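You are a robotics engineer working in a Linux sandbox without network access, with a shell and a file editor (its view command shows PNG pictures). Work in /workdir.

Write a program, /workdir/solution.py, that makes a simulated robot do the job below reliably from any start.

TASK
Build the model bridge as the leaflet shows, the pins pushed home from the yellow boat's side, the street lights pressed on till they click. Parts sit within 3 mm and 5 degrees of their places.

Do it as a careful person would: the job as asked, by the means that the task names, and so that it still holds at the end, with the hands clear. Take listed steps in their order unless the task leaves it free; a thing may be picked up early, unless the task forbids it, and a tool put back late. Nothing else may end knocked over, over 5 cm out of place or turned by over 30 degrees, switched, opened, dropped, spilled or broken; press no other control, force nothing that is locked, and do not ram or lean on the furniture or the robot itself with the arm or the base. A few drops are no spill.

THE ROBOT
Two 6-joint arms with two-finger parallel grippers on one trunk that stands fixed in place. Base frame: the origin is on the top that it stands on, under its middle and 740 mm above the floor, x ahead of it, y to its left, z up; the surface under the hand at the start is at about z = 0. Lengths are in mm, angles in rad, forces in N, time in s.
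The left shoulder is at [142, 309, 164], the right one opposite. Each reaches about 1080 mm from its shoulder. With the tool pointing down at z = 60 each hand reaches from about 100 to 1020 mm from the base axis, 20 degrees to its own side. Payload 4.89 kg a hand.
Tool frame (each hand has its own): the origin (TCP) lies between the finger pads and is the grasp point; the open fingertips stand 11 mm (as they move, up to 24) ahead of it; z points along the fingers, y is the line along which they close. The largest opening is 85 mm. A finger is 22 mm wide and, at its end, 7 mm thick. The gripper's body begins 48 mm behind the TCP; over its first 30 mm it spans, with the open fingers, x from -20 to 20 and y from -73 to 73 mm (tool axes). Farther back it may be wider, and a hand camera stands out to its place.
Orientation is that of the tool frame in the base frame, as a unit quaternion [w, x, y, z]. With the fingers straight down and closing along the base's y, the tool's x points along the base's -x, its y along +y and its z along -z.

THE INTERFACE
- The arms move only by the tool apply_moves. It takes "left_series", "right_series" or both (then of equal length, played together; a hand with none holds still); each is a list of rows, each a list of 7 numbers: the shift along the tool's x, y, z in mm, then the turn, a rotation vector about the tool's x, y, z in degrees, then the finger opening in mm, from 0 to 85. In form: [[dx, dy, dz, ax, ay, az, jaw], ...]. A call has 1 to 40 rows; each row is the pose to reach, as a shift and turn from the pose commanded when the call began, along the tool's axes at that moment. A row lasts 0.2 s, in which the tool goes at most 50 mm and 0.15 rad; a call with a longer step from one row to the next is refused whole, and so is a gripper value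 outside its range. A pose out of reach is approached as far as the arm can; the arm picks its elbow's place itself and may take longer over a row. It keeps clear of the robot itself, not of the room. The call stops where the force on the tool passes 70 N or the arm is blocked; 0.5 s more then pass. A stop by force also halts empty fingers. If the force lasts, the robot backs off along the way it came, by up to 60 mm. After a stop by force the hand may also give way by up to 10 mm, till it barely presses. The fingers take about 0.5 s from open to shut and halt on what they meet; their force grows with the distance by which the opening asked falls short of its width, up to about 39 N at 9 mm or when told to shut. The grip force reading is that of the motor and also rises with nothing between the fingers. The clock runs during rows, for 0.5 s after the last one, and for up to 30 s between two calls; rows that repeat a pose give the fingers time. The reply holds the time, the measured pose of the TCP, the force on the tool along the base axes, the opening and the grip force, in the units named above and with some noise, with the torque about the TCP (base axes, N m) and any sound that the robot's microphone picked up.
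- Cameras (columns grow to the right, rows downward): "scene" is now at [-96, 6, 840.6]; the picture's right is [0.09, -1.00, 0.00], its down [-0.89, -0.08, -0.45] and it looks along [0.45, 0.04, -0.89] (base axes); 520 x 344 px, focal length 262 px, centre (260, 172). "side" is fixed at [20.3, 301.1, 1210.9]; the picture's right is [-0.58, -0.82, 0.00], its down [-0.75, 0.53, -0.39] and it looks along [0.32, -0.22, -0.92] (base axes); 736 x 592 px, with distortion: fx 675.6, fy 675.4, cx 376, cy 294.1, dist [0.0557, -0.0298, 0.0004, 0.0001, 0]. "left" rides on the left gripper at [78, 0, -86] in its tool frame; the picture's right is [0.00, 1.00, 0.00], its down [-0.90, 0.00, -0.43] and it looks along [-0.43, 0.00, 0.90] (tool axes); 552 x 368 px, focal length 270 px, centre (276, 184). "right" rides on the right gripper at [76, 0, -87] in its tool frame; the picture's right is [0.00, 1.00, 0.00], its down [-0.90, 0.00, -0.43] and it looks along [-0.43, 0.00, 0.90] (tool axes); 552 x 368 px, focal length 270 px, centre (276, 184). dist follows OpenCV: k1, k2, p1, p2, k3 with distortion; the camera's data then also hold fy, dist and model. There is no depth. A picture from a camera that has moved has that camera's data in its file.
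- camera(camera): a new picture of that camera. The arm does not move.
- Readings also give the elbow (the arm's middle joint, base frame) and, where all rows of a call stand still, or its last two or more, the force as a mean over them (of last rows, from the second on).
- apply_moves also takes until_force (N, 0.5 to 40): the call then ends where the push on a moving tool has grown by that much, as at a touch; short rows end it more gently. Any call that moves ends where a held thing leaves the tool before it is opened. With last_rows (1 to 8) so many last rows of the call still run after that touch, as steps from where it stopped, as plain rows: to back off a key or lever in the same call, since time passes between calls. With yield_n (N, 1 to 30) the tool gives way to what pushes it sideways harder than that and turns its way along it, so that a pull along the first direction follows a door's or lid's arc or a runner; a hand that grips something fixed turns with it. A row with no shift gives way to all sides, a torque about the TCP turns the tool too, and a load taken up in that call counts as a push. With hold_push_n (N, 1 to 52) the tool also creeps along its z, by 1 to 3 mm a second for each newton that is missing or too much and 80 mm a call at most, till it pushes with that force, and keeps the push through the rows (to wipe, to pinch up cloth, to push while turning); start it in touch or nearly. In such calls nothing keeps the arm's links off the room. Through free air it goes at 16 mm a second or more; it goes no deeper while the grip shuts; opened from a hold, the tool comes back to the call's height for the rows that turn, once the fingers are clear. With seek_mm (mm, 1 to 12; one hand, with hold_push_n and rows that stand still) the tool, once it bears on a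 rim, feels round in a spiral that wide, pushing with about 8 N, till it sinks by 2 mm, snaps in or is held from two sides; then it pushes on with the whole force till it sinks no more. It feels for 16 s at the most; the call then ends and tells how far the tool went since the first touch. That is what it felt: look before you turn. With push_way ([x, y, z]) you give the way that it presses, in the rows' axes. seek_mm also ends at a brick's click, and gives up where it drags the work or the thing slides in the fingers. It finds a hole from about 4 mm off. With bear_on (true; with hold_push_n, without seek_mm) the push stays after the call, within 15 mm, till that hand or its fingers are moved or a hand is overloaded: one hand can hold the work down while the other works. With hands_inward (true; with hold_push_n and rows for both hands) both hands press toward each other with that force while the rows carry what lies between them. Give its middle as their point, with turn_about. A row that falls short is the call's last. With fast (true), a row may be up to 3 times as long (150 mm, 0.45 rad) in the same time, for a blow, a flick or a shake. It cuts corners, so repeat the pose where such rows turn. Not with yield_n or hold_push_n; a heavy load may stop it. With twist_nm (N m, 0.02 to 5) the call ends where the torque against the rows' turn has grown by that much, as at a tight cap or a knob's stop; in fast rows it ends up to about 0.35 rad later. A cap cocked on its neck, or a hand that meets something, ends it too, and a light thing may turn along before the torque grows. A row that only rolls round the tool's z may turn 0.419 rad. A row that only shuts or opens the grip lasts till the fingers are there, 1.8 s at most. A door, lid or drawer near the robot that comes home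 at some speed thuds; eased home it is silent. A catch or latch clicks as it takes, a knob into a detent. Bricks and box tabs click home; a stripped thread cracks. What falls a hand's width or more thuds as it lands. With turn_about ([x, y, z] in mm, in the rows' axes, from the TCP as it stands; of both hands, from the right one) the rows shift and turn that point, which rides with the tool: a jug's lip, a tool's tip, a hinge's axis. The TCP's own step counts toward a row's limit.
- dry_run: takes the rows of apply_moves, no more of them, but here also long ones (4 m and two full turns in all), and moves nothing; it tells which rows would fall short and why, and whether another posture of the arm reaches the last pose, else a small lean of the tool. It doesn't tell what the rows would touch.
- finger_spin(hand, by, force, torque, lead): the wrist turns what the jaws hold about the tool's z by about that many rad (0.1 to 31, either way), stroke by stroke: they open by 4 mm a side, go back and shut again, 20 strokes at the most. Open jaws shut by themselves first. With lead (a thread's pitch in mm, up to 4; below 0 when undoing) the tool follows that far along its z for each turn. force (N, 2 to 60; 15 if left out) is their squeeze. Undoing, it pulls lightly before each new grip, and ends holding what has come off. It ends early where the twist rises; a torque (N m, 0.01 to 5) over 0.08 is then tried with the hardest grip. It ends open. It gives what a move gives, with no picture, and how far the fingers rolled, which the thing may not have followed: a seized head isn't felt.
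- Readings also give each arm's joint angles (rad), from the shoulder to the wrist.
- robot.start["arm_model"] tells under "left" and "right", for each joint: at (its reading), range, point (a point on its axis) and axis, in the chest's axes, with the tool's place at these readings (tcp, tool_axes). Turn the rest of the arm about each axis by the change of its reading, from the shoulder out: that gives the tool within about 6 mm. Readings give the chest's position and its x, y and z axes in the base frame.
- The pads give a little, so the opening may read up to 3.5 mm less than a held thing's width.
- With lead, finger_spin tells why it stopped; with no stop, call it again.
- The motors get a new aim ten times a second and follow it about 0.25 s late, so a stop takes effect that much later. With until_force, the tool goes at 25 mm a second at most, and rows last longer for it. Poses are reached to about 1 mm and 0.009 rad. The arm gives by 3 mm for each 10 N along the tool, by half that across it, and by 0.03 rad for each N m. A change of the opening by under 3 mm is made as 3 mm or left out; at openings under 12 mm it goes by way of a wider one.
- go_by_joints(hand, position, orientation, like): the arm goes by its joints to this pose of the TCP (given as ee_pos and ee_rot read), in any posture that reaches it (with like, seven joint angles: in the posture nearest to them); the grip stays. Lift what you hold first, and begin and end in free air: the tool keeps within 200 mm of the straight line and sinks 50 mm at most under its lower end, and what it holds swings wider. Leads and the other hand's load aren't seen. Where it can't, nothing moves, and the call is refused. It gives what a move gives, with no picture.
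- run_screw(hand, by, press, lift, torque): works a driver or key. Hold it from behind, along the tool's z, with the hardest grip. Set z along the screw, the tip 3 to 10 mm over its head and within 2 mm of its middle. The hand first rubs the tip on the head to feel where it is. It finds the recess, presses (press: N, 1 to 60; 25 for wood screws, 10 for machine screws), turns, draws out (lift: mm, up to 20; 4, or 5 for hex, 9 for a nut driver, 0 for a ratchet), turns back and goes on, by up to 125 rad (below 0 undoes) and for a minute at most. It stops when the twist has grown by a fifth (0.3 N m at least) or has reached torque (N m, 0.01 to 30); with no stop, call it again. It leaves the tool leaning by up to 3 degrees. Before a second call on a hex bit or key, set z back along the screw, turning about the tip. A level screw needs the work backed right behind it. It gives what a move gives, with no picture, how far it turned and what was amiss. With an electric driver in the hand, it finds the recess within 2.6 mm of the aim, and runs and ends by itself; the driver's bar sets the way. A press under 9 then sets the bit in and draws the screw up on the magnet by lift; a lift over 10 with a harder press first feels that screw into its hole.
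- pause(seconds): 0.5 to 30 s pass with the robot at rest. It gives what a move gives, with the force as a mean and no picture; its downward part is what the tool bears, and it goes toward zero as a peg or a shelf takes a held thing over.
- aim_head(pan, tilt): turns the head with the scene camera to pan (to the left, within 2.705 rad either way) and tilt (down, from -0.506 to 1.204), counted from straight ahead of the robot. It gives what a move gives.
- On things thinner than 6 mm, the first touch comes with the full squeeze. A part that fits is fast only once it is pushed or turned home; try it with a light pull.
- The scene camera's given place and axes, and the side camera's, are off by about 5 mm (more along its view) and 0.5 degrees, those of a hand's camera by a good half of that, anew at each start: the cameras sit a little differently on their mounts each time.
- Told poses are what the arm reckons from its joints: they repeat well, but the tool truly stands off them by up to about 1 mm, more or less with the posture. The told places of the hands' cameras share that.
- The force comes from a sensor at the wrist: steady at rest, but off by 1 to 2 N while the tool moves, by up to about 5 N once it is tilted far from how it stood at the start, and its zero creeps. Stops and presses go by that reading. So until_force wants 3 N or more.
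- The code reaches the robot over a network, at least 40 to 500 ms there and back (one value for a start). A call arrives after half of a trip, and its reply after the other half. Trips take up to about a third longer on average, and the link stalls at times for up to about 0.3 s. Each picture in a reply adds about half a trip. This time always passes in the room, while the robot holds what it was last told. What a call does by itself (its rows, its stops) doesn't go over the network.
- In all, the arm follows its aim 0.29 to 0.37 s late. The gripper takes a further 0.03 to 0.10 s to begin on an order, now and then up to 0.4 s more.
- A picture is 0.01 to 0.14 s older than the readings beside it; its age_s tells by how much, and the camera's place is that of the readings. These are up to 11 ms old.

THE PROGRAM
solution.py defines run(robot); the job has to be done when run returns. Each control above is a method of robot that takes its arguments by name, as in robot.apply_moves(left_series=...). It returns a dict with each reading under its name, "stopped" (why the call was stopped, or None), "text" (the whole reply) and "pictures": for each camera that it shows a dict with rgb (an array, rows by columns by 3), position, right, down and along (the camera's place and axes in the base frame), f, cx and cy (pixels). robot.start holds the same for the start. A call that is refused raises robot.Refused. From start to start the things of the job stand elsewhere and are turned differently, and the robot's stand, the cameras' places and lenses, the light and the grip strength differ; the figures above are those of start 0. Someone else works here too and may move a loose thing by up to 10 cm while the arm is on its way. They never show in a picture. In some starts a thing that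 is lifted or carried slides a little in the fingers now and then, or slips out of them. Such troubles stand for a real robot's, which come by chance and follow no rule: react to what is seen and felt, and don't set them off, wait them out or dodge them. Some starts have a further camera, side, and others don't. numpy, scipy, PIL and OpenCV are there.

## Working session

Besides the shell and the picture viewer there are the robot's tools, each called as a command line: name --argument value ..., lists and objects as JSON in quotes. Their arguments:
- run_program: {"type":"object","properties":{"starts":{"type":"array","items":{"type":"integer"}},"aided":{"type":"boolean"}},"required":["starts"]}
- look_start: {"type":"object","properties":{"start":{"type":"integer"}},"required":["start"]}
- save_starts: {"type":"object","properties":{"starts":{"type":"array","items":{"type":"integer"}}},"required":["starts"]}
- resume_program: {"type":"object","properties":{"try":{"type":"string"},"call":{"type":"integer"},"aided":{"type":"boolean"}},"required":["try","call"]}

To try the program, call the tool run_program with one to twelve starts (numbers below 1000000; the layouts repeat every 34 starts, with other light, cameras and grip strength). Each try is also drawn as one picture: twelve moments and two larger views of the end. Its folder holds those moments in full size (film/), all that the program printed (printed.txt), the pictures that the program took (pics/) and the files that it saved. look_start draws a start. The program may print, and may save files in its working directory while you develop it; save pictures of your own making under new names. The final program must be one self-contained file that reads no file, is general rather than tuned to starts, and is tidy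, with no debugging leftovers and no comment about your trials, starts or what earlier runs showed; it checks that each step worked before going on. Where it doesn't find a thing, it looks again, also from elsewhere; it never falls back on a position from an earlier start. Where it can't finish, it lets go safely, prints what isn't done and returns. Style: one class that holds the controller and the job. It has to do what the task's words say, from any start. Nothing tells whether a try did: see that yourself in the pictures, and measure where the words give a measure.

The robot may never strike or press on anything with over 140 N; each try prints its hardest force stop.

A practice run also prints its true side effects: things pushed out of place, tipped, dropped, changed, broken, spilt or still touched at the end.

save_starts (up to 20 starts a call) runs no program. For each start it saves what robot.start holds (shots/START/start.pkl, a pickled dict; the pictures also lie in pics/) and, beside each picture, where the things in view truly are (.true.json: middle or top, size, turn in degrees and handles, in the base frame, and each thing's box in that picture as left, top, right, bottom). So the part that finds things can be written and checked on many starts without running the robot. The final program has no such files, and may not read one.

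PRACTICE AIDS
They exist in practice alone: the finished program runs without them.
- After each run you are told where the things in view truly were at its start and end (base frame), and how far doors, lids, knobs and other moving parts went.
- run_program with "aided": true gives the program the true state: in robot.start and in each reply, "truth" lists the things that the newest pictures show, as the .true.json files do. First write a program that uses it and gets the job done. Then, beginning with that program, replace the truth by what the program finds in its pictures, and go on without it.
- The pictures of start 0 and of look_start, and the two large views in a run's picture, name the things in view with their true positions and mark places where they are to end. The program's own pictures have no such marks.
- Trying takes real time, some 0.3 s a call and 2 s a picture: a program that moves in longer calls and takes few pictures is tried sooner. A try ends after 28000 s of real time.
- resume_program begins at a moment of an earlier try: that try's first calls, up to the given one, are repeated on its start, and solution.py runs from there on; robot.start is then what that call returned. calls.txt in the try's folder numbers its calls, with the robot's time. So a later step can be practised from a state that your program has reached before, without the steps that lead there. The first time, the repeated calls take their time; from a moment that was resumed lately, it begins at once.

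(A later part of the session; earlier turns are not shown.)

```bash
cd /workdir && cat src/c_arm.py
```

```text
# ---------------------------------------------------------------------------------------- the arms

HANDS = ("left", "right")
OTHER = {"left": "right", "right": "left"}
MIRROR = {"left": -1, "right": 1}
JOINT_LIMITS = np.radians([(-165, -90, 10, -62, 20, -170), (165, 105, 161, 268, 160, 170)])
TRUNK_BALLS = 18
FOREARM_BALLS = 27
HEAD_POST = np.array([(0, 0, z, 55) for z in (0, 35, 70)] + [(x, 0, 95, 42) for x in (0, -45, -90, -135)]
                     + [(-140, 0, z, 35) for z in range(140, 840, 50)], float)
BALL = turned(2, (-1, 0.2), (-0.6, 0.85), (0, 1.05), (0.6, 0.85), (1, 0.2))


def shoulder(hand):
    return np.array([60, -420 * MIRROR[hand], 164.0])


def posture(hand, tools):
    """The joint angles for tool poses; a row is NaN where the arm cannot take the pose."""
    sign, forward, across = MIRROR[hand], tools[:, :3, 2], tools[:, :3, 0]
    wrist = tools[:, :3, 3] - 242 * forward - shoulder(hand)
    with np.errstate(invalid="ignore"):
        heading = np.arctan2(wrist[:, 1], wrist[:, 0]) - sign * np.arcsin(134 / np.hypot(wrist[:, 0], wrist[:, 1]))
        outward = np.c_[np.cos(heading), np.sin(heading), np.zeros(len(tools))]
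        link = unit(np.cross(forward, np.cross(Z, outward)))
        out, up = np.sum((wrist - 100 * link) * outward, axis=1), wrist[:, 2] - 100 * link[:, 2]
        elbow = np.arccos((out ** 2 + up ** 2 - 425 ** 2 - 392 ** 2) / (2 * 425 * 392))
    lift = np.arctan2(out, up) - np.arctan2(392 * np.sin(elbow), 425 + 392 * np.cos(elbow))
    pitch = np.arctan2(-link[:, 2], np.sum(link * outward, axis=1))
    sway = np.arccos(np.clip(sign * np.sum(forward * np.cross(Z, outward), axis=1), -1, 1))
    roll = sign * np.arctan2(np.sum(np.cross(across, link) * forward, axis=1), -np.sum(link * across, axis=1))
    angles = np.c_[np.angle(np.exp(1j * sign * heading)), lift, elbow, lift + elbow - pitch, sway, roll]
    angles[~((angles > JOINT_LIMITS[0]) & (angles < JOINT_LIMITS[1])).all(1)] = np.nan
    return angles


def arm_at(hand, angles):
    """The tool poses for rows of joint angles, and balls (x, y, z, radius) that cover the arm."""
    sign = MIRROR[hand]
    heading, lift, bend, turn, sway, roll = angles.T[:, :, None]
    outward = np.cos(heading) * X + np.sin(sign * heading) * Y
    inward = sign * np.cross(Z, outward)
    base = np.tile(shoulder(hand), (len(angles), 1))
    elbow = base + 425 * (np.sin(lift) * outward + np.cos(lift) * Z)
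    cuff = elbow + 392 * (np.sin(lift + bend) * outward + np.cos(lift + bend) * Z)
    link = np.cos(lift + bend - turn) * outward - np.sin(lift + bend - turn) * Z
    wrist = cuff + 134 * inward + 100 * link
    forward = np.cos(sway) * inward + np.sin(sway) * sign * np.cross(inward, link)
    across = -np.cos(roll) * link - np.sin(sign * roll) * np.cross(forward, link)
    tools = np.tile(np.eye(4), (len(angles), 1, 1))
    tools[:, :3] = np.stack([across, np.cross(forward, across), forward, wrist + 242 * forward], axis=2)
    limbs = [(base - 164 * Z, base + 20 * Z, 6, 60), (base + 50 * inward, base + 150 * inward, 3, 60),
             (base + 138 * inward, elbow + 138 * inward, 9, 52), (elbow + 7 * inward, cuff + 7 * inward, 9, 40),
             (cuff - 13 * inward, cuff + 127 * inward, 5, 40), (wrist - 120 * link, wrist, 4, 40),
             (wrist - 20 * forward, wrist + 90 * forward, 4, 40)]
    return tools, np.concatenate([np.insert(np.linspace(a, b, count, axis=1), 3, radius, axis=2)
                                  for a, b, count, radius in limbs], axis=1)


def gap_between(first, second):
    """The least distance between two sets of balls, for each row of them."""
    a, b = first[..., :3], second[..., :3].swapaxes(-1, -2)
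    squares = np.sum(a ** 2, axis=-1, keepdims=True) - 2 * a @ b + np.sum(b ** 2, axis=-2, keepdims=True)
    return (np.sqrt(np.abs(squares)) - first[..., 3:] - second[..., None, :, 3]).min(axis=(-1, -2))


def swing(hand, start, end):
    """The poses of a move by the joints that keeps to an even slope, or None."""
    first, last = posture(hand, np.array([start, end]))
    if np.isnan(first + last).any():
        return None
    tools = arm_at(hand, np.linspace(first, last, 400))[0]
    tools[:, 2, 3] = np.linspace(start[2, 3], end[2, 3], 400)
    steps = np.linalg.inv(tools[:-1]) @ tools[1:]
    rows = np.cumsum(np.maximum(np.linalg.norm(steps[:, :3, 3], axis=1) / 35, angle_of(steps) / 0.11))
    count = int(rows[-1]) + 1
    return tools[1:][np.searchsorted(rows, rows[-1] * (np.arange(1, count + 1) / count))]


def overhead(hand, x, y, z, turn):
    """A pose with the fingers down, given for the left hand and mirrored for the right."""
    return pose(x, -MIRROR[hand] * y, z, ry=180, rz=-MIRROR[hand] * turn)


SIDEWAYS = 1080.0
ON_TABLE = (10, 10, 0, 0, 0, 0.2)
ANYHOW = (6, 6, 6, 0.12, 0.12, 0.12)
FEELERS = 1.3 * np.array([(0, 0), (1, 0), (-1, 0), (0, 1), (0, -1), (1, 1), (-1, -1), (1, -1), (-1, 1), (2, 0), (-2, 0)])
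HOVER = 45.0
LIFT = 40.0
FOLDED = (325, 280, 400, 0)
PARKED = (-240, 425, 400, -155)
SURVEY = [(380, 400, 320, 110), (520, 450, 320, 0), (360, 390, 300, -130), (480, 150, 320, 0), (330, 170, 240, -90),
          (250, 0, 240, 0), (330, -100, 240, 90), (170, 150, 300, 40)]


class BridgeBuilder:
    """Holds the controller and the job. A step that does not work out raises RuntimeError."""

    def __init__(self, robot):
        self.robot = robot
        self.reading = robot.start
        self.aim = {hand: self.tool(hand) for hand in HANDS}
        self.jaw = {hand: 85.0 for hand in HANDS}
        self.idle = {hand: self.balls(hand) for hand in HANDS}
        self.mounts = {hand: [] for hand in HANDS}
        self.mount_error = {hand: np.eye(4) for hand in HANDS}
        self.wood = {}
        self.table = None
        self.setbacks = 0
        self.chance = np.random.default_rng(0)
        self.kit = make_kit()
        self.plate, self.leaflet, self.cradle, self.rack = scenery = [*map(self.new_thing, make_scenery())]
        self.parts = [self.new_thing(kind) for kind in self.kit for _ in kind.places]
        self.things = scenery + self.parts

    @staticmethod
    def new_thing(kind):
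        return Record(kind=kind, shape=kind.shape, pose=None, hand=None, grasp=None, place=None, failed=[],
                      width=0.0, hard_to_see=False, fallen=False, clicked=False)

    def known(self, apart_from=()):
        return [thing for thing in self.things
                if thing.pose is not None and not any(thing is other for other in apart_from)]

    def loose(self):
        return [part for part in self.parts if part.pose is not None and part.place is None]

    def held(self, hand):
        return next((part for part in self.parts if part.hand == hand), None)

    # -------------------------------------------------------------------------- readings and moves

    def tool(self, hand):
        result = pose(*self.reading[hand + "_ee_pos"])
        result[:3, :3] = Rotation.from_quat(np.roll(self.reading[hand + "_ee_rot"], -1)).as_matrix()
        return result

    def gap(self, hand):
        return float(np.clip(self.reading[hand + "_finger_gap"], 0, 85))

    def force(self, hand):
        return np.array(self.reading[hand + "_wrist_force"])

    def balls(self, hand):
        return arm_at(hand, np.delete(self.reading[hand + "_joint angles"], 2)[None])[1][0]

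    def send(self, hand, poses, **options):
        """Plays poses as rows and tells whether they ran to the end."""
        for first in range(0, len(poses), 24):
            steps = inverse(self.aim[hand]) @ np.array(poses[first:first + 24])
            rows = np.c_[steps[:, :3, 3], np.degrees(turn_of(steps)), np.full(len(steps), self.jaw[hand])]
            start, before = self.aim[hand], self.tool(hand)
            try:
                self.reading = self.robot.apply_moves(**{hand + "_series": rows.tolist()}, **options)
            except self.robot.Refused as refusal:
                raise RuntimeError(f"a move was refused: {refusal}") from refusal
            stopped, went = self.reading["stopped"] or "", (self.tool(hand) - before)[:3, 3]
            self.aim[hand] = start @ twist([*steps[-1, :3, 3], *turn_of(steps[-1])])
            load = self.held(hand)
            if load and "click" in self.reading["text"]:
                load.clicked = True
            if load and (self.gap(hand) < load.width - 5 or "left the tool" in stopped):
                self.aim[hand] = self.tool(hand)
                load.hand, load.pose, load.fallen = None, self.tool(hand) @ inverse(load.grasp), True
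                raise RuntimeError(f"the {load.kind.name} slipped out of the fingers")
            if "hold_push_n" in options:
                self.aim[hand] = pose(*went) @ start
            elif stopped and "until_force" in options:
                way = unit(self.aim[hand][:3, 3] - start[:3, 3])
                self.aim[hand] = pose(*way * (went @ way)) @ start
                return False
            elif stopped or "out of reach" in self.reading["text"]:
                self.aim[hand] = self.tool(hand)
                raise RuntimeError(f"the {hand} arm did not get where it was sent")
        return True

    def slide(self, hand, goal, step=35.0, rest=0, **options):
        """Moves straight to a pose, allowing for how far the tool now stands off its aim."""
        poses = line(self.aim[hand], goal @ inverse(self.tool(hand)) @ self.aim[hand], step)
        return self.send(hand, [*poses] + [poses[-1]] * rest, **options)

    def shift(self, hand, by, step=35.0, rest=0, **options):
        return self.slide(hand, pose(*by) @ self.tool(hand), step, rest, **options)

    def settle(self, hand, goal):
        for _ in range(3):
            error = inverse(goal) @ self.tool(hand)
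            if np.linalg.norm(error[:3, 3]) < 0.45 and angle_of(error) < 0.005:
                break
            self.slide(hand, goal, step=10.0, rest=1)

    def set_jaw(self, hand, opening):
        self.jaw[hand] = float(min(opening, 85))
        self.send(hand, [self.aim[hand]] * 3)

    def room(self, hand, tools, gap, load=None, apart_from=()):
        """How much room, up to 30 mm, the arm, the hand and its load have at each of these tool poses."""
        angles = posture(hand, tools)
        if np.isnan(angles).any():
            return np.full(len(tools), -np.inf)
        balls = arm_at(hand, angles)[1].astype(np.float32)
        points = hand_points(round(gap))
        if load is not None:
            corners = thinned(np.vstack([load.shape.corners, load.shape.edges[:, :3]]), 6)
            points, apart_from = np.vstack([points, carry(inverse(load.grasp), corners)]), [*apart_from, load]
        points = np.insert(points @ tools[:, :3, :3].swapaxes(1, 2) + tools[:, None, :3, 3], 3, 0, axis=2)
        probes = np.concatenate([points.astype(np.float32), balls[:, TRUNK_BALLS:]], axis=1)
        few = probes[:, :points.shape[1]:4]
        others = np.vstack([HEAD_POST, self.idle[OTHER[hand]]]).astype(np.float32)
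        wall = self.table[0][1] if self.table else np.inf
        result = np.min([gap_between(few, balls[:, :FOREARM_BALLS]), gap_between(few, others),
                         gap_between(balls[:, FOREARM_BALLS:], balls[:, :TRUNK_BALLS]),
                         gap_between(balls, others), wall - (probes[..., 0] + probes[..., 3]).max(1),
                         SIDEWAYS - (abs(probes[..., 1]) + probes[..., 3]).max(1)], axis=0) - 25
        result = np.minimum(np.minimum(result, 30), 5 * (probes[..., 2] - probes[..., 3]).min(1) - 5)
        for thing in self.known(apart_from):
            local = carry(inverse(thing.pose).astype(np.float32), probes[..., :3])
            outside = np.abs(local - thing.shape.middle) - np.ptp(thing.shape.corners, axis=0) / 2
            near = np.maximum(np.maximum(outside[..., 0], outside[..., 1]), outside[..., 2]) < 1.3 * probes[..., 3] + 30
            if near.any():
                np.minimum.at(result, np.nonzero(near)[0], distance_to(thing.shape, local[near]) - 1.3 * probes[near][:, 3])
        return np.where(self.may_head(hand, angles[:, 0]), result, -np.inf)

    def may_head(self, hand, headings):
        """Which headings an arm can turn to without sweeping its shoulder's housing into a tall part nearby."""
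        allowed, now = np.full(len(headings), True), self.reading[hand + "_joint angles"][0]
        for part in self.loose():
            tops = carry(part.pose, part.shape.corners) - shoulder(hand)
            tops = tops[(tops[:, 2] > -90) & (np.linalg.norm(tops[:, :2], axis=1) < 212)]
            if len(tops) and part.hand is None:
                x, y, _ = tops.mean(0)
                clash = np.arctan2(-x, MIRROR[hand] * y)
                allowed &= np.sign(now - clash) * (headings - clash) > min(70 / np.hypot(x, y), abs(now - clash) - 0.02)
        return allowed

    def route(self, hand, goal, opening):
        """The lowest clear way to a pose, in two legs: up, and then across and down with a new opening."""
        load = self.held(hand)
        start, gaps = self.aim[hand], (self.gap(hand), opening or self.gap(hand))

        def room(tools, gap=max(gaps)):
            return -np.inf if tools is None else self.room(hand, np.array(tools), gap, load).min()

        def rise(end, gap, height):
            least = min(room([end], gap) - 2, 8)
            outward = unit((end[:3, 3] - shoulder(hand)) * (1, 1, 0))
            for away in (0 * Z, -60 * end[:3, 2], 80 * outward + 30 * Z, -150 * end[:3, 2]):
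                backed = pose(*away) @ end
                tools = [end, *line(end, backed), *line(backed, pose(z=max(0, height - backed[2, 3])) @ backed)]
                if room(tools, gap) > least:
                    return tools

        if np.linalg.norm((goal - start)[:2, 3]) < 25 and room(line(start, goal)) > min(room([start, goal]) - 2, 8):
            return [start], [*line(start, goal)]
        for height in np.arange(max(min(start[2, 3], goal[2, 3]), 60 if load else 160), 480, 25):
            up, down = rise(start, gaps[0], height), rise(goal, gaps[1], height)
            if up is None or down is None:
                continue
            across = swing(hand, up[-1], down[-1])
            if room(across) > 18:
                return up, [*across, *down[::-1]]
        trees = [[start]], [[goal]]
        for attempt in range(600):
            tree, other = trees[attempt % 2], trees[1 - attempt % 2]
            branch, meeting = (side[-1 - int(self.chance.exponential(4)) % len(side)] for side in (tree, other))
            change = self.chance.normal((0, 0, 0.2 * (380 - branch[-1][2, 3]), 0, 0, 0), (55, 55, 40, 0.15, 0.15, 0.3))
            leg = swing(hand, branch[-1], nudged(branch[-1], 0 * Z, change))
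            if room(leg) > min(room(branch[-1:]) - 0.5, 14):
                tree.append([*branch, *leg])
                link = swing(hand, leg[-1], meeting[-1])
                if room(link) > 14:
                    return [start], [*tree[-1], *link, *meeting[::-1]][::-1 if attempt % 2 else 1]
        raise RuntimeError(f"there is no clear way for the {hand} arm")

    def travel(self, hand, goal, above=0.0, opening=None):
        """Goes to a pose through free air, or only as far as the way stays above a height."""
        self.aim[hand][:3, 3] = self.tool(hand)[:3, 3]
        up, onward = self.route(hand, goal, opening)
        while len(onward) > 1 and onward[-1][2, 3] < above:
            onward.pop()
        if opening and opening != self.jaw[hand]:
            self.send(hand, up)
            up, self.jaw[hand] = [], float(min(opening, 85))
        self.send(hand, up + onward + onward[-1:] * 2)

    def is_parked(self, hand):
        return np.linalg.norm((overhead(hand, *PARKED) - self.tool(hand))[:3, 3]) < 30

    def park(self, hand):
        """Swings an arm out of the way. It goes round by the inside, which keeps its shoulder off the table."""
        if not self.is_parked(hand):
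            self.travel(hand, overhead(hand, *FOLDED))
            self.travel(hand, overhead(hand, *PARKED))
            self.idle[hand] = self.balls(hand)

    def use(self, hand):
        self.park(OTHER[hand])
        if self.is_parked(hand):
            self.travel(hand, overhead(hand, *FOLDED))
```

```bash
cd /workdir && cat src/d_sight.py
```

```text
    # ------------------------------------------------------------------------------------- sight

    def look(self, hand):
        picture = self.robot.camera(camera=hand)["pictures"][hand]
        told = pose(*picture["position"])
        axes = np.transpose([picture[axis] for axis in ("right", "down", "along")])
        told[:3, :3] = Rotation.from_matrix(axes).as_matrix()
        self.mounts[hand].append(inverse(self.tool(hand)) @ told)
        return Record(hand=hand, image=picture["rgb"].astype(np.float32), colours=None, f=picture["f"],
                      centre=np.array([picture["cx"], picture["cy"]]) - 0.5, told=told,
                      tool=told @ inverse(np.mean(self.mounts[hand], axis=0)), gap=self.gap(hand),
                      balls=np.vstack([HEAD_POST, self.idle[OTHER[hand]], self.balls(hand)[:FOREARM_BALLS]]))

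    def eye(self, view):
        """Where the camera of a view truly stood."""
        return view.told @ self.mount_error[view.hand]

    @staticmethod
    def pixels(view, points):
        """Columns and rows of points that are given in the camera's frame."""
        return view.f * points[..., :2] / np.maximum(points[..., 2:], 1.0) + view.centre

    def in_sight(self, view, points, apart_from=()):
        """Which points lie in the picture and are not hidden by the robot or by a known thing."""
        eye = self.eye(view)
        spots = self.pixels(view, carry(inverse(eye), points))
        seen = ((spots > 3) & (spots < np.array(view.image.shape[1::-1]) - 4)).all(1)
        origin = eye[:3, 3]
        lengths = np.linalg.norm(points - origin, axis=1)
        rays = (points - origin) / lengths[:, None]

        def passes(centre, radius):
            along = rays @ (centre - origin)
            nearest = np.clip(along, 0, lengths)
            return seen & (np.sum((centre - origin) ** 2) - 2 * nearest * along + nearest ** 2 < radius ** 2)

        for ball in view.balls:
            seen &= ~passes(ball[:3], ball[3] + 4)
        solids = [(gripper_shape(round(view.gap)), view.tool)]
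        solids += [(thing.shape, self.pose_in(view, thing)) for thing in self.known(apart_from)]
        for shape, frame in solids:
            near = np.flatnonzero(passes(carry(frame, shape.middle), shape.radius + 2))
            if len(near):
                back = inverse(frame)
                seen[near[blocked_by(shape, carry(back, origin), carry(back, points[near] - 4 * rays[near]), 1.0)]] = False
        return seen

    @staticmethod
    def pose_in(view, thing):
        return view.tool @ inverse(thing.grasp) if thing.hand == view.hand else thing.pose

    def outline(self, view, thing, frame):
        """The samples of a thing's edges that a view should show if the thing had this pose."""
        shape, edges = thing.shape, thing.shape.edges
        eye = carry(inverse(frame), self.eye(view)[:3, 3])
        rays = eye - edges[:, :3]
        scale = view.f / np.sum(rays ** 2, axis=1)
        first = np.sum(rays * edges[:, 6:9], axis=1) * edges[:, 12] * scale
        second = np.sum(rays * edges[:, 9:12], axis=1) * edges[:, 13] * scale
        edges = edges[(first * second < 0) | ((np.minimum(first, second) > 3.5) & (edges[:, 14] > 0))]
        edges = edges[~blocked_by(shape, eye, edges[:, :3], -0.15)]
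        normals = edges[:, 6:9], edges[:, 9:12]
        edges[:, :3] -= shape.bevel * np.add(*normals) * np.linalg.norm(np.cross(*normals), axis=1, keepdims=True) ** 2
        return np.insert(edges[self.in_sight(view, carry(frame, edges[:, :3]), [thing]), :6], 6, thing is self.plate, 1)

    def find_edges(self, view, samples, frame, window):
        """Searches across each edge sample (posed in the camera's frame) for the picture's edges.
        In a wide search for the plate's print, mere light and shade on wood do not count."""
        points = carry(frame, samples[:, :3])
        spots = self.pixels(view, points)
        along = self.pixels(view, points + samples[:, 3:6] @ frame[:3, :3].T * points[:, 2:] / view.f) - spots
        length, along = np.minimum(np.linalg.norm(along, axis=1), 1), unit(along)
        across = along[:, ::-1] * (-1, 1)
        steps = np.arange(-2 * window - 3, 2 * window + 4) / 2
        grid = spots[:, None] + steps[:, None] * across[:, None]
        profile = sum(cv2.remap(view.image, (grid + shift * along[:, None]).astype(np.float32), None, cv2.INTER_CUBIC,
                                borderMode=cv2.BORDER_REPLICATE) for shift in (-1.2, 0, 1.2)) / 3
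        rising = (profile[:, 5:-1, 0] > profile[:, 1:-5, 0]) | (samples[:, 6:] == 0)
        if window > 4:
            wood = unit(self.wood[view.hand])
            profile -= samples[:, None, 6:] * (profile @ wood)[..., None] * wood
        slope = np.linalg.norm(profile[:, 4:] + profile[:, 3:-1] - profile[:, 1:-3] - profile[:, :-4], axis=2) / 3
        before, here, after, steps = slope[:, :-2], slope[:, 1:-1], slope[:, 2:], steps[3:-3]
        peaks = np.where(rising & (here >= before) & (here > after) & (here > 3), here ** 2 / (here ** 2 + 64), 0)
        best = np.arange(len(peaks)), (peaks * np.exp(-1.5 * (steps / window) ** 2)).argmax(1)
        bend = np.minimum(before[best] - 2 * here[best] + after[best], -1e-6)
        offset = steps[best[1]] + np.clip(0.25 * (before[best] - after[best]) / bend, -0.25, 0.25)
        gain = np.c_[across, -np.sum(across * points[:, :2], axis=1) / points[:, 2]] * view.f / points[:, 2:]
        levers = gain[:, :, None] * np.c_[samples[:, :3], np.ones(len(samples))][:, None]
        return Record(peaks=peaks, offset=offset, strength=peaks[best], length=length, levers=levers.reshape(-1, 12))

    def best_overlay(self, slopes, peaks, state):
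        """The step of a fit that puts the most samples on edges. Slopes are in pixels for each unit of it."""
        window, rows = peaks.shape[1] // 4, np.arange(len(peaks))
        guesses = np.zeros((1, len(state)))
        for width in np.geomspace(window / 2.5, 0.3, 8):
            spread = np.linalg.cholesky(np.linalg.inv(np.eye(len(state)) + slopes.T @ slopes / (len(rows) * width ** 2)))
            guesses = np.vstack([guesses, np.resize(guesses, (300, len(state)))
                                 + self.chance.normal(size=(300, len(state))) @ spread.T])
            blur = 1.6 + 0.7 * width
            padded = np.pad(peaks, ((0, 0), (int(2 * blur) + 1,) * 2))
            merit = np.max([np.roll(padded, step, axis=1) * np.exp(-0.5 * (step / blur) ** 2)
                            for step in range(-int(2 * blur), int(2 * blur) + 1)], axis=0)
            columns = np.clip(2 * guesses @ slopes.T + merit.shape[1] / 2, 0, merit.shape[1] - 1).astype(int)
            guesses = guesses[np.argsort(0.3 * np.sum((state + guesses) ** 2, axis=1) - merit[rows, columns].sum(1))[:10]]
        return guesses[0]

    def fit(self, sights, poses_for, spreads, windows):
        """Finds the small changes that lay the edge samples of sights, each (view, samples), onto the
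        pictures' edges. poses_for(changes) gives each sight's pose in its camera's frame."""
        spreads = np.asarray(spreads, float)
        state = np.zeros(len(spreads))
        used = [index for index, (_, samples) in enumerate(sights) if len(samples) > 3]
        for window in windows if used else ():
            frames = np.array(poses_for(state * spreads))
            rates = np.array([poses_for((state + 1e-3 * step) * spreads) for step in np.eye(len(state))])
            rates = (rates - frames)[:, :, :3].reshape(len(state), -1, 12) / 1e-3
            found = [self.find_edges(*sights[index], frames[index], window) for index in used]
            slopes = np.vstack([edges.levers @ rates[:, index].T for index, edges in zip(used, found)])
            if window > 4 and len(state) <= 6:
                few = slice(None, None, 1 + len(slopes) // 500)
                peaks = np.vstack([edges.peaks * edges.length[:, None] for edges in found])
                state += self.best_overlay(slopes[few], peaks[few].astype(np.float32), state)
                continue
            offsets, weights = np.hstack([(edges.offset, edges.strength * edges.length) for edges in found])
            step = np.zeros(len(state))
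            for tolerance in (window / 2, window / 3, window / 4):
                pulls = slopes.T * weights / (1 + ((slopes @ step - offsets) / tolerance) ** 2) ** 2
                step = np.linalg.solve(np.eye(len(state)) + pulls @ slopes, pulls @ offsets - state)
            state += step
        return state * spreads

    def calibrate(self, views):
        """Fits the mounting errors of both hand cameras to the plate's print and to the open fingers."""
        plate = self.plate

        def moved(change):
            mounts = {hand: self.mount_error[hand] @ twist(change[3 + 6 * side:]) for side, hand in enumerate(HANDS)}
            return plate.pose @ twist([*change[:2], 0, 0, 0, change[2]]), mounts

        def poses_for(change):
            frame, mounts = moved(change)
            backs = [inverse(view.told @ mounts[view.hand]) for view in views]
            return ([back @ pose(*slack) @ frame for back, slack in zip(backs, change[15:].reshape(-1, 3))]
                    + [back @ view.tool for back, view in zip(backs, views)])

        for pads, windows in (([], (12, 10, 8, 6, 5, 3, 2)), (pad_edges(), (4, 3, 2, 2))):
            sights = [(view, self.outline(view, plate, plate.pose)) for view in views] + [(view, pads) for view in views]
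            spreads = [10, 10, 0.05] + [3, 3, 4, 0.006, 0.006, 0.006] * 2 + [0.3] * 3 * len(views)
            plate.pose, self.mount_error = moved(self.fit(sights, poses_for, spreads, windows))
```

```bash
cd /workdir && cat src/e_find.py
```

```text
    # ------------------------------------------------------------------------------ finding things

    def learn_wood(self, views):
        """Takes the table's colour, as one camera shows it, for the measure of all other colours."""
        points = lattice((50, 650), (-450, 450), 15).reshape(-1, 3)
        samples = np.vstack([self.read(view, view.image, points[self.in_sight(view, points)]) for view in views])
        hues = np.diff(np.log(samples + 8), axis=1)
        usual = np.argsort(np.linalg.norm(hues - np.median(hues, axis=0), axis=1))[:len(hues) // 2]
        self.wood[views[0].hand] = np.median(samples[usual], axis=0)

    def find_table(self, views):
        grid = lattice((-200, 1000), (-900, 900), 8)
        wood = sum(self.read(view, self.colours(view)["wood"].astype(int), grid) for view in views)
        wood = cv2.morphologyEx((wood > 0).astype(np.uint8), cv2.MORPH_OPEN, np.ones((5, 5)))
        _, labels, stats, _ = cv2.connectedComponentsWithStats(wood)
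        cells = grid[labels == 1 + stats[1:, 4].argmax()]
        self.table = [tuple(np.percentile(cells[:, axis], (0.5, 99.5))) for axis in (0, 1)]

    def read(self, view, layer, points):
        """The values of a picture-sized layer where the points appear; zero outside it."""
        spots = np.rint(self.pixels(view, carry(inverse(self.eye(view)), points))).astype(int)
        inside = ((spots >= 0) & (spots < layer.shape[1::-1])).all(-1)
        values = layer[spots[..., 1] * inside, spots[..., 0] * inside]
        values[~inside] = 0
        return values

    def colours(self, view):
        """For each colour of the kit, where a picture may show it."""
        if view.colours is None:
            image = cv2.GaussianBlur(view.image, (0, 0), 0.8)
            tone = np.log((image + 8) / (self.wood[view.hand] + 8))
            red, blue, light = tone[..., 0] - tone[..., 1], tone[..., 2] - tone[..., 1], tone.mean(2)
            dull = (abs(red + 0.45 * blue) < 0.15) & (blue < 0.5) & (blue > -0.2)
            plain = dull & (blue - red > 0.14 + 0.3 * np.clip(light, 0, 0.4))
            green = (red < -0.2) & (blue < 0.2) & ~dull
            wood = dull & ~plain
            view.colours = {
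                "wood": wood & (blue - red < 0.1), "paper": ~wood, "black": plain & (light < -0.15), "grey": plain & (light < 0.35),
                "white": plain & (light > -0.4), "red": red > 0.3, "yellow": (blue < -0.25) & (abs(red - 0.1) < 0.2),
                "green": green, "print": green | (blue > 0.45) & (red < -0.4),
                "shade": dull & (image[..., 1] < 0.88 * cv2.morphologyEx(image[..., 1], cv2.MORPH_CLOSE, np.ones((11, 11))))}
        return view.colours

    def evidence(self, view, thing):
        """+1 where a picture shows a thing's colour unexplained, -1 where the thing is not, else 0."""
        plain = ("black", "grey", "white", "paper")
        colour = thing.kind.colour
        alike = plain if colour in plain else (colour, "paper", "print" if colour == "green" else colour)
        hidden, explained = np.zeros((2, *view.image.shape[:2]), np.uint8)
        back = inverse(self.eye(view))
        if colour in plain:
            cells = carry(back, lattice(*self.table, 10).reshape(-1, 3))
            explained[:] = 1
            cv2.fillConvexPoly(explained, cv2.convexHull(self.pixels(view, cells[cells[:, 2] > 30]).astype(np.int32)), 0)
        pieces = [(colour, carry(view.tool, corners)) for _, corners in gripper_shape(round(view.gap)).pieces]
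        pieces += [(colour, ball[:3] + ball[3] * BALL) for ball in view.balls]
        pieces += [(tag, carry(self.pose_in(view, other), corners)) for other in self.known([thing])
                   for tag, corners in other.shape.pieces
                   if tag in alike or colour == "shade" or np.ptp(other.shape.corners[:, 2]) > 17 and other is not self.plate]
        for tag, corners in pieces:
            corners = carry(back, corners)
            if corners[:, 2].min() > 0 or corners[:, 2].mean() > 60:
                contour = cv2.convexHull(np.clip(self.pixels(view, corners), -2e4, 2e4).round().astype(np.int32))
                cv2.fillConvexPoly(explained if tag in alike or colour == "shade" else hidden, contour, 1)
        shown = self.colours(view)[colour]
        return (np.where(shown, 1, hidden - 1.0) * (cv2.dilate(explained, np.ones((5, 5))) == 0)).astype(np.int8)

    def match(self, kind, rest, spots, layers, propped):
        """The pose near some spots in which a thing covers most of the evidence in layers. A thing that is
        propped on others may also lie higher or lower than its rest, and lean."""
        centre = pose(*carry(rest, kind.focus))
        rest = inverse(centre) @ rest
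        points, normals = carry(rest, kind.probes[:, :3]), kind.probes[:, 3:6] @ rest[:3, :3].T
        size = np.linalg.norm(points[:, :2], axis=1).max()
        freedom = np.array([size, size, 40 * propped, 1.2 * propped, 1.2 * propped, 1.5])
        planes = np.c_[normals, -np.sum(normals * points, axis=1)].T.astype(np.float32)
        points = np.c_[points, np.ones(len(points))].T.astype(np.float32)
        guesses = self.chance.normal(0, 0.2 * freedom, (700, 6))
        guesses[:, :2], guesses[:, 5] = self.chance.choice(spots[:, :2], 700), self.chance.uniform(0, 2 * np.pi, 700)
        rounds = 25 if propped else 11
        for spread, kept in zip(np.geomspace(0.3, 0.008, rounds), np.geomspace(40, 4, rounds).astype(int)):
            frames = np.tile(centre, (len(guesses), 1, 1))
            frames[:, :3, :3] = Rotation.from_euler("xyz", guesses[:, 3:]).as_matrix()
            frames[:, :3, 3] += guesses[:, :3]
            scores = np.zeros(len(guesses))
            for view, layer in layers:
                seen_from = (inverse(self.eye(view)) @ frames).astype(np.float32)
                x, y, z = (seen_from[:, :3] @ points).swapaxes(0, 1)
                scale = view.f / np.maximum(z, 60)
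                columns = np.clip(x * scale + np.float32(view.centre[0] + 1.5), 0, layer.shape[1] + 1).astype(int)
                rows = np.clip(y * scale + np.float32(view.centre[1] + 1.5), 0, layer.shape[0] + 1).astype(int)
                areas = np.maximum(np.linalg.inv(seen_from)[:, :, 3] @ planes, 0) / np.sqrt(x * x + y * y + z * z)
                scores += (np.pad(layer, 1)[rows, columns] * areas) @ kind.probes[:, 6]
            order = np.argsort(-scores)[:kept]
            guesses = np.vstack([guesses[order], self.chance.normal(guesses[np.resize(order, 200)], spread * freedom)])
        return frames[order[0]] @ rest

    def refine(self, thing, frame, views, spreads=ON_TABLE, passes=((12, 3), (5, 3, 2)), axes=None):
        """The nearby pose in which a thing's edges fit the pictures best. Spreads tell how far it is likely
        to be off along and about some axes; these are the base's, at the thing's focus, unless given."""
        axes = pose(*carry(frame, thing.kind.focus)) if axes is None else axes
        backs = np.array([inverse(self.eye(view)) @ axes for view in views])
        for windows in passes:
            sights, local = [(view, self.outline(view, thing, frame)) for view in views], inverse(axes) @ frame
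            frame = axes @ twist(self.fit(sights, lambda by: backs @ twist(by) @ local, spreads, windows)) @ local
        return frame

    def colour_share(self, thing, frame, views):
        """The share of a thing's visible skin that shows its colour, and how much of it is visible."""
        probes = thing.kind.probes
        points, normals = carry(frame, probes[:, :3]), probes[:, 3:6] @ frame[:3, :3].T
        right = visible = 0.0
        for view in views:
            facing = np.maximum(np.sum(unit(self.eye(view)[:3, 3] - points) * normals, axis=1), 0)
            facing *= np.abs(probes[:, 6])
            weights = facing * self.in_sight(view, points, [thing]) / (facing.sum() + 1e-9)
            right += weights @ (self.read(view, self.colours(view)[thing.kind.colour], points) == (probes[:, 6] > 0))
            visible += weights.sum()
        return right / (visible + 1e-9), visible

    def edge_share(self, thing, frame, views):
        """The share of a thing's visible outline that lies on edges of the pictures."""
        hits, total = 0.0, 3.0
        for view in views:
            samples = self.outline(view, thing, frame)
            if len(samples):
                edges = self.find_edges(view, samples, inverse(self.eye(view)) @ frame, 4)
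                hits += edges.length @ (edges.strength / (1 + (edges.offset / 1.3) ** 4))
                total += edges.length.sum()
        return hits / total

    def mark_share(self, thing, frame, views):
        """How well the pictures show the mark that tells which way round a thing is."""
        if thing.kind.mark is None:
            return 1.0
        points = carry(frame, thing.kind.marks)
        hits = [self.read(view, self.colours(view)[thing.kind.mark], points[self.in_sight(view, points, [thing])])
                for view in views]
        return min(1.0, 0.5 + np.concatenate([[0.5], *hits]).mean())

    def search(self, thing, views):
        """Looks for a thing all over the table; gives how well the best pose fits, and that pose."""
        kind = thing.kind
        layers = [(view, self.evidence(view, thing)) for view in views]
        found = [self.search_lying(thing, layers, rest) for rest in kind.rests]
        if thing.fallen:
            found += [self.search_lying(thing, layers, fall) for fall in kind.falls]
            found += [self.search_lying(thing, layers, pose(z=height) @ rest, propped=True)
                      for rest in kind.rests[:1] + kind.falls for height in (15, 50)]
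            found.append(self.search_bridge(thing, views))
        return max(found, key=lambda result: result[0])

    def search_lying(self, thing, layers, rest, propped=False):
        """The best fit, and its pose, for a thing that lies in one way."""
        kind = thing.kind
        points = carry(rest, kind.probes[:, :3])
        grid = lattice(*np.add(self.table, (12, -12)), 4, np.percentile(points[:, 2], 30))
        votes = np.array([self.read(view, layer, grid) for view, layer in layers])
        share = ((votes > 0).sum(0) / (np.abs(votes).sum(0) + 0.5)).astype(np.float32)
        width = np.sqrt(ConvexHull(points[:, :2]).volume)
        density = cv2.GaussianBlur(share ** 2, (0, 0), width / 14)
        best = 0.0, None
        for _ in range(3 if propped else 9):
            peak = np.unravel_index(density.argmax(), density.shape)
            if density[peak] < 0.03 or best[0] > 0.65:
                break
            around = np.linalg.norm(grid - grid[peak], axis=2) < 0.6 * width + 8
            density[around] = 0
            around &= share >= 0.6 * share[around].max()
            spots, support = grid[around], (votes[:, around] != 0).mean(1)
            support /= [np.linalg.norm(view.told[:3, 3] - spots.mean(0)) for view, _ in layers]
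            chosen = [layers[index] for index in np.argsort(-support)[:5 + int(width / 50)]
                      if support[index] > 0.1 * support.max()]
            near = [view for view, _ in chosen]
            frame = self.match(kind, rest, spots, chosen, propped)
            if self.colour_share(thing, frame, near)[0] < 0.5 or propped and len(near) < 2:
                continue
            frame = max((nudged(frame, kind.focus, [0, 0, 0, 0, 0, np.radians(turn)]) for turn in kind.lookalikes),
                        key=lambda way: self.edge_share(thing, way, near[:3]) * self.mark_share(thing, way, near))
            frame = self.refine(thing, frame, near, ANYHOW if propped else ON_TABLE,
                                [(8 + int(width / 25), 3)] * (1 + propped) + [(5, 3, 2)])
            score = self.fits(thing, frame, near) * self.mark_share(thing, frame, near) - 0.08 * propped
            if score > best[0]:
                best = score, levelled(kind, frame) if propped else frame
        return best

    def search_bridge(self, part, views):
        """The best fit, and its pose, for a part that is more or less in one of its places."""
        kind = part.kind
        frame = max((self.plate.pose @ pose(*-kind.way * short) @ place for place in self.free_places(kind)
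                     for short in range(0, kind.lead, 4)), key=lambda frame: self.fits(part, frame, views))
        frame = levelled(kind, self.refine(part, frame, views, (1.5, 1.5, 1.5, 0.02, 0.02, 0.02), [(5, 3), (3, 2)]))
        return self.fits(part, frame, views) * (self.colour_share(part, frame, views)[1] > 0.5), frame

    def fits(self, thing, frame, views):
        return self.colour_share(thing, frame, views)[0] * self.edge_share(thing, frame, views)

    def missing(self):
        return [thing for thing in self.things if thing.pose is None and thing is not self.rack]

    def locate(self, views):
        """Looks for every thing whose place is not known, the large ones first."""
        for thing in sorted(self.missing(), key=lambda thing: (thing is self.cradle, -np.ptp(thing.kind.probes[:, :3]))):
            score, frame = self.search(thing, views)
            if thing is self.plate:
                if score < 0.25:
                    return
                self.move_bridge(frame)
            elif score > 0.42:
                thing.pose = frame
            racked = [part.pose for part in self.known() if part.kind.name == "truss" and abs(part.pose[2, 3] - 8) < 2]
            if thing.kind.name == "truss" and len(racked) == 2:
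                self.rack.pose = racked[0] @ pose((inverse(racked[0]) @ racked[1])[0, 3] / 2, 0, -8)

    def survey(self, turn=0):
        """Pictures of the whole table from both hands."""
        views = []
        for hand in HANDS:
            self.use(hand)
            for x, y, z, facing in SURVEY:
                with suppress(RuntimeError):
                    self.travel(hand, overhead(hand, x, y, z, facing + turn))
                    views.append(self.look(hand))
        return views

    def look_round(self, point, count=3):
        """Pictures of one spot from several sides."""
        hand = min(HANDS, key=lambda hand: np.linalg.norm(self.tool(hand)[:3, 3] - point))
        self.use(hand)
        choices = [(turn, pose(*point, rz=turn) @ pose(ry=180 - tilt) @ pose(40, 0, -230 - 2 * tilt))
                   for tilt in (0, 25) for turn in range(0, 360, 30)]
        choices.sort(key=lambda choice: angle_of(inverse(self.tool(hand)) @ choice[1]) + 40 * choice[1][2, 2])
        views, turns = [], []
        for turn, tool in choices:
            fresh = all(abs((turn - other + 180) % 360 - 180) >= 60 for other in turns)
            if fresh and len(views) < count and self.room(hand, tool[None], 85)[0] > 15:
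                with suppress(RuntimeError):
                    self.travel(hand, tool)
                    if self.held(hand) is None and self.jaw[hand] < 85:
                        self.set_jaw(hand, 85)
                    views.append(self.look(hand))
                    turns.append(turn)
        return views

    def find_again(self, things):
        """Finds things that are not where they were: first near that place, then all over the table."""
        spots = thinned(np.array([carry(thing.pose, thing.kind.focus) * (1, 1, 0) for thing in things]), 150)
        views = [view for spot in spots for view in self.look_round(spot)]
        if self.colour_share(self.plate, self.plate.pose, views)[1] > 0.3 and self.follow_bridge(views) is None:
            things = [*things, self.plate]
        lost = [(thing, thing.pose) for thing in [*things, *self.gone(views)]]
        for thing, _ in lost:
            thing.pose = thing.place = None
        self.move_bridge(self.plate.pose)
        self.locate(views)
        if any(thing.pose is None for thing, _ in lost):
            self.look_everywhere(views)
        for thing, before in lost:
            thing.hard_to_see = thing.pose is not None and np.linalg.norm((thing.pose - before)[:3, 3]) < 4

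    def look_everywhere(self, views=()):
        """Searches new pictures of the whole table for what is missing, also for parts that have fallen over."""
        views = [*views, *self.survey(turn=self.chance.choice(SIDES) * self.chance.uniform(25, 50))]
        self.locate(views)
        for part in self.parts:
            part.fallen |= part.pose is None
        self.locate(views)

    def gone(self, views):
        """The loose parts that the pictures should show, but do not."""
        result = []
        for part in self.loose():
            near = [view for view in views if np.linalg.norm((view.told - part.pose)[:3, 3]) < 1.25 * view.told[2, 3] + 40]
            if part.hand is None and self.colour_share(part, part.pose, near)[1] > 0.5:
                frame = self.refine(part, part.pose, near, passes=[(3, 2)])
                if self.fits(part, frame, near) < (0.1 if part.hard_to_see else 0.35):
                    result.append(part)
        return result

    def measure_grip(self, part, view):
        """Measures how a part sits in the fingers. It may have turned in them, slid down, or been pushed."""
        pads = view.tool @ pose(z=fingertip(view.gap) - 8)
        pads = pads @ pose(ry=np.degrees(np.arctan2(pads[2, 0], pads[2, 2])))
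        expected = view.tool @ inverse(part.grasp)
        score, best = 0.25, expected
        trials = [(0, 0.2, 0.1, 0.0), (0, 0.2, 5, 0.04)]
        trials += [(turn, 5, 5, 0.12) for turn in (0, -12, 12, -25, 25, -40, 40, -60, 60, -85, 85)]
        for turn, sideways, down, doubt in trials:
            if turn and score > 0.5:
                break
            frame = self.refine(part, pads @ pose(ry=turn) @ inverse(pads) @ expected, [view],
                                (sideways, 0.15, down, 0.003, 0.08 if doubt else 0.03, 0.003),
                                [(24 if doubt else 10, 5), (8, 3, 2)], pads)
            score, best = max((score, best), (self.fits(part, frame, [view]) - doubt, frame), key=lambda found: found[0])
        part.grasp = inverse(best) @ view.tool

    def move_bridge(self, frame):
        self.plate.pose = frame
        for part in self.parts:
            if part.place is not None:
                part.pose = None if frame is None else frame @ part.place

    def follow_bridge(self, views):
        """The pose of the plate, which may have slid, as the hand now sees it; or None."""
        before = self.plate.pose
        for window in (6, 25, 60):
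            frame = self.refine(self.plate, before, views, (window / 2, window / 2, 0, 0, 0, window / 500), [(window, 3)])
            self.move_bridge(frame)
            if self.fits(self.plate, frame, views) > 0.45:
                return self.refine(self.plate, frame, views, (1, 1, 0.15, 0, 0, 0.005), [(3, 2)])
        return self.move_bridge(before)

    def measure_bridge(self, views):
        frame = self.follow_bridge(views)
        if frame is None:
            self.find_again([self.plate])
            raise RuntimeError("the base plate was not where it had been")
        return frame
```

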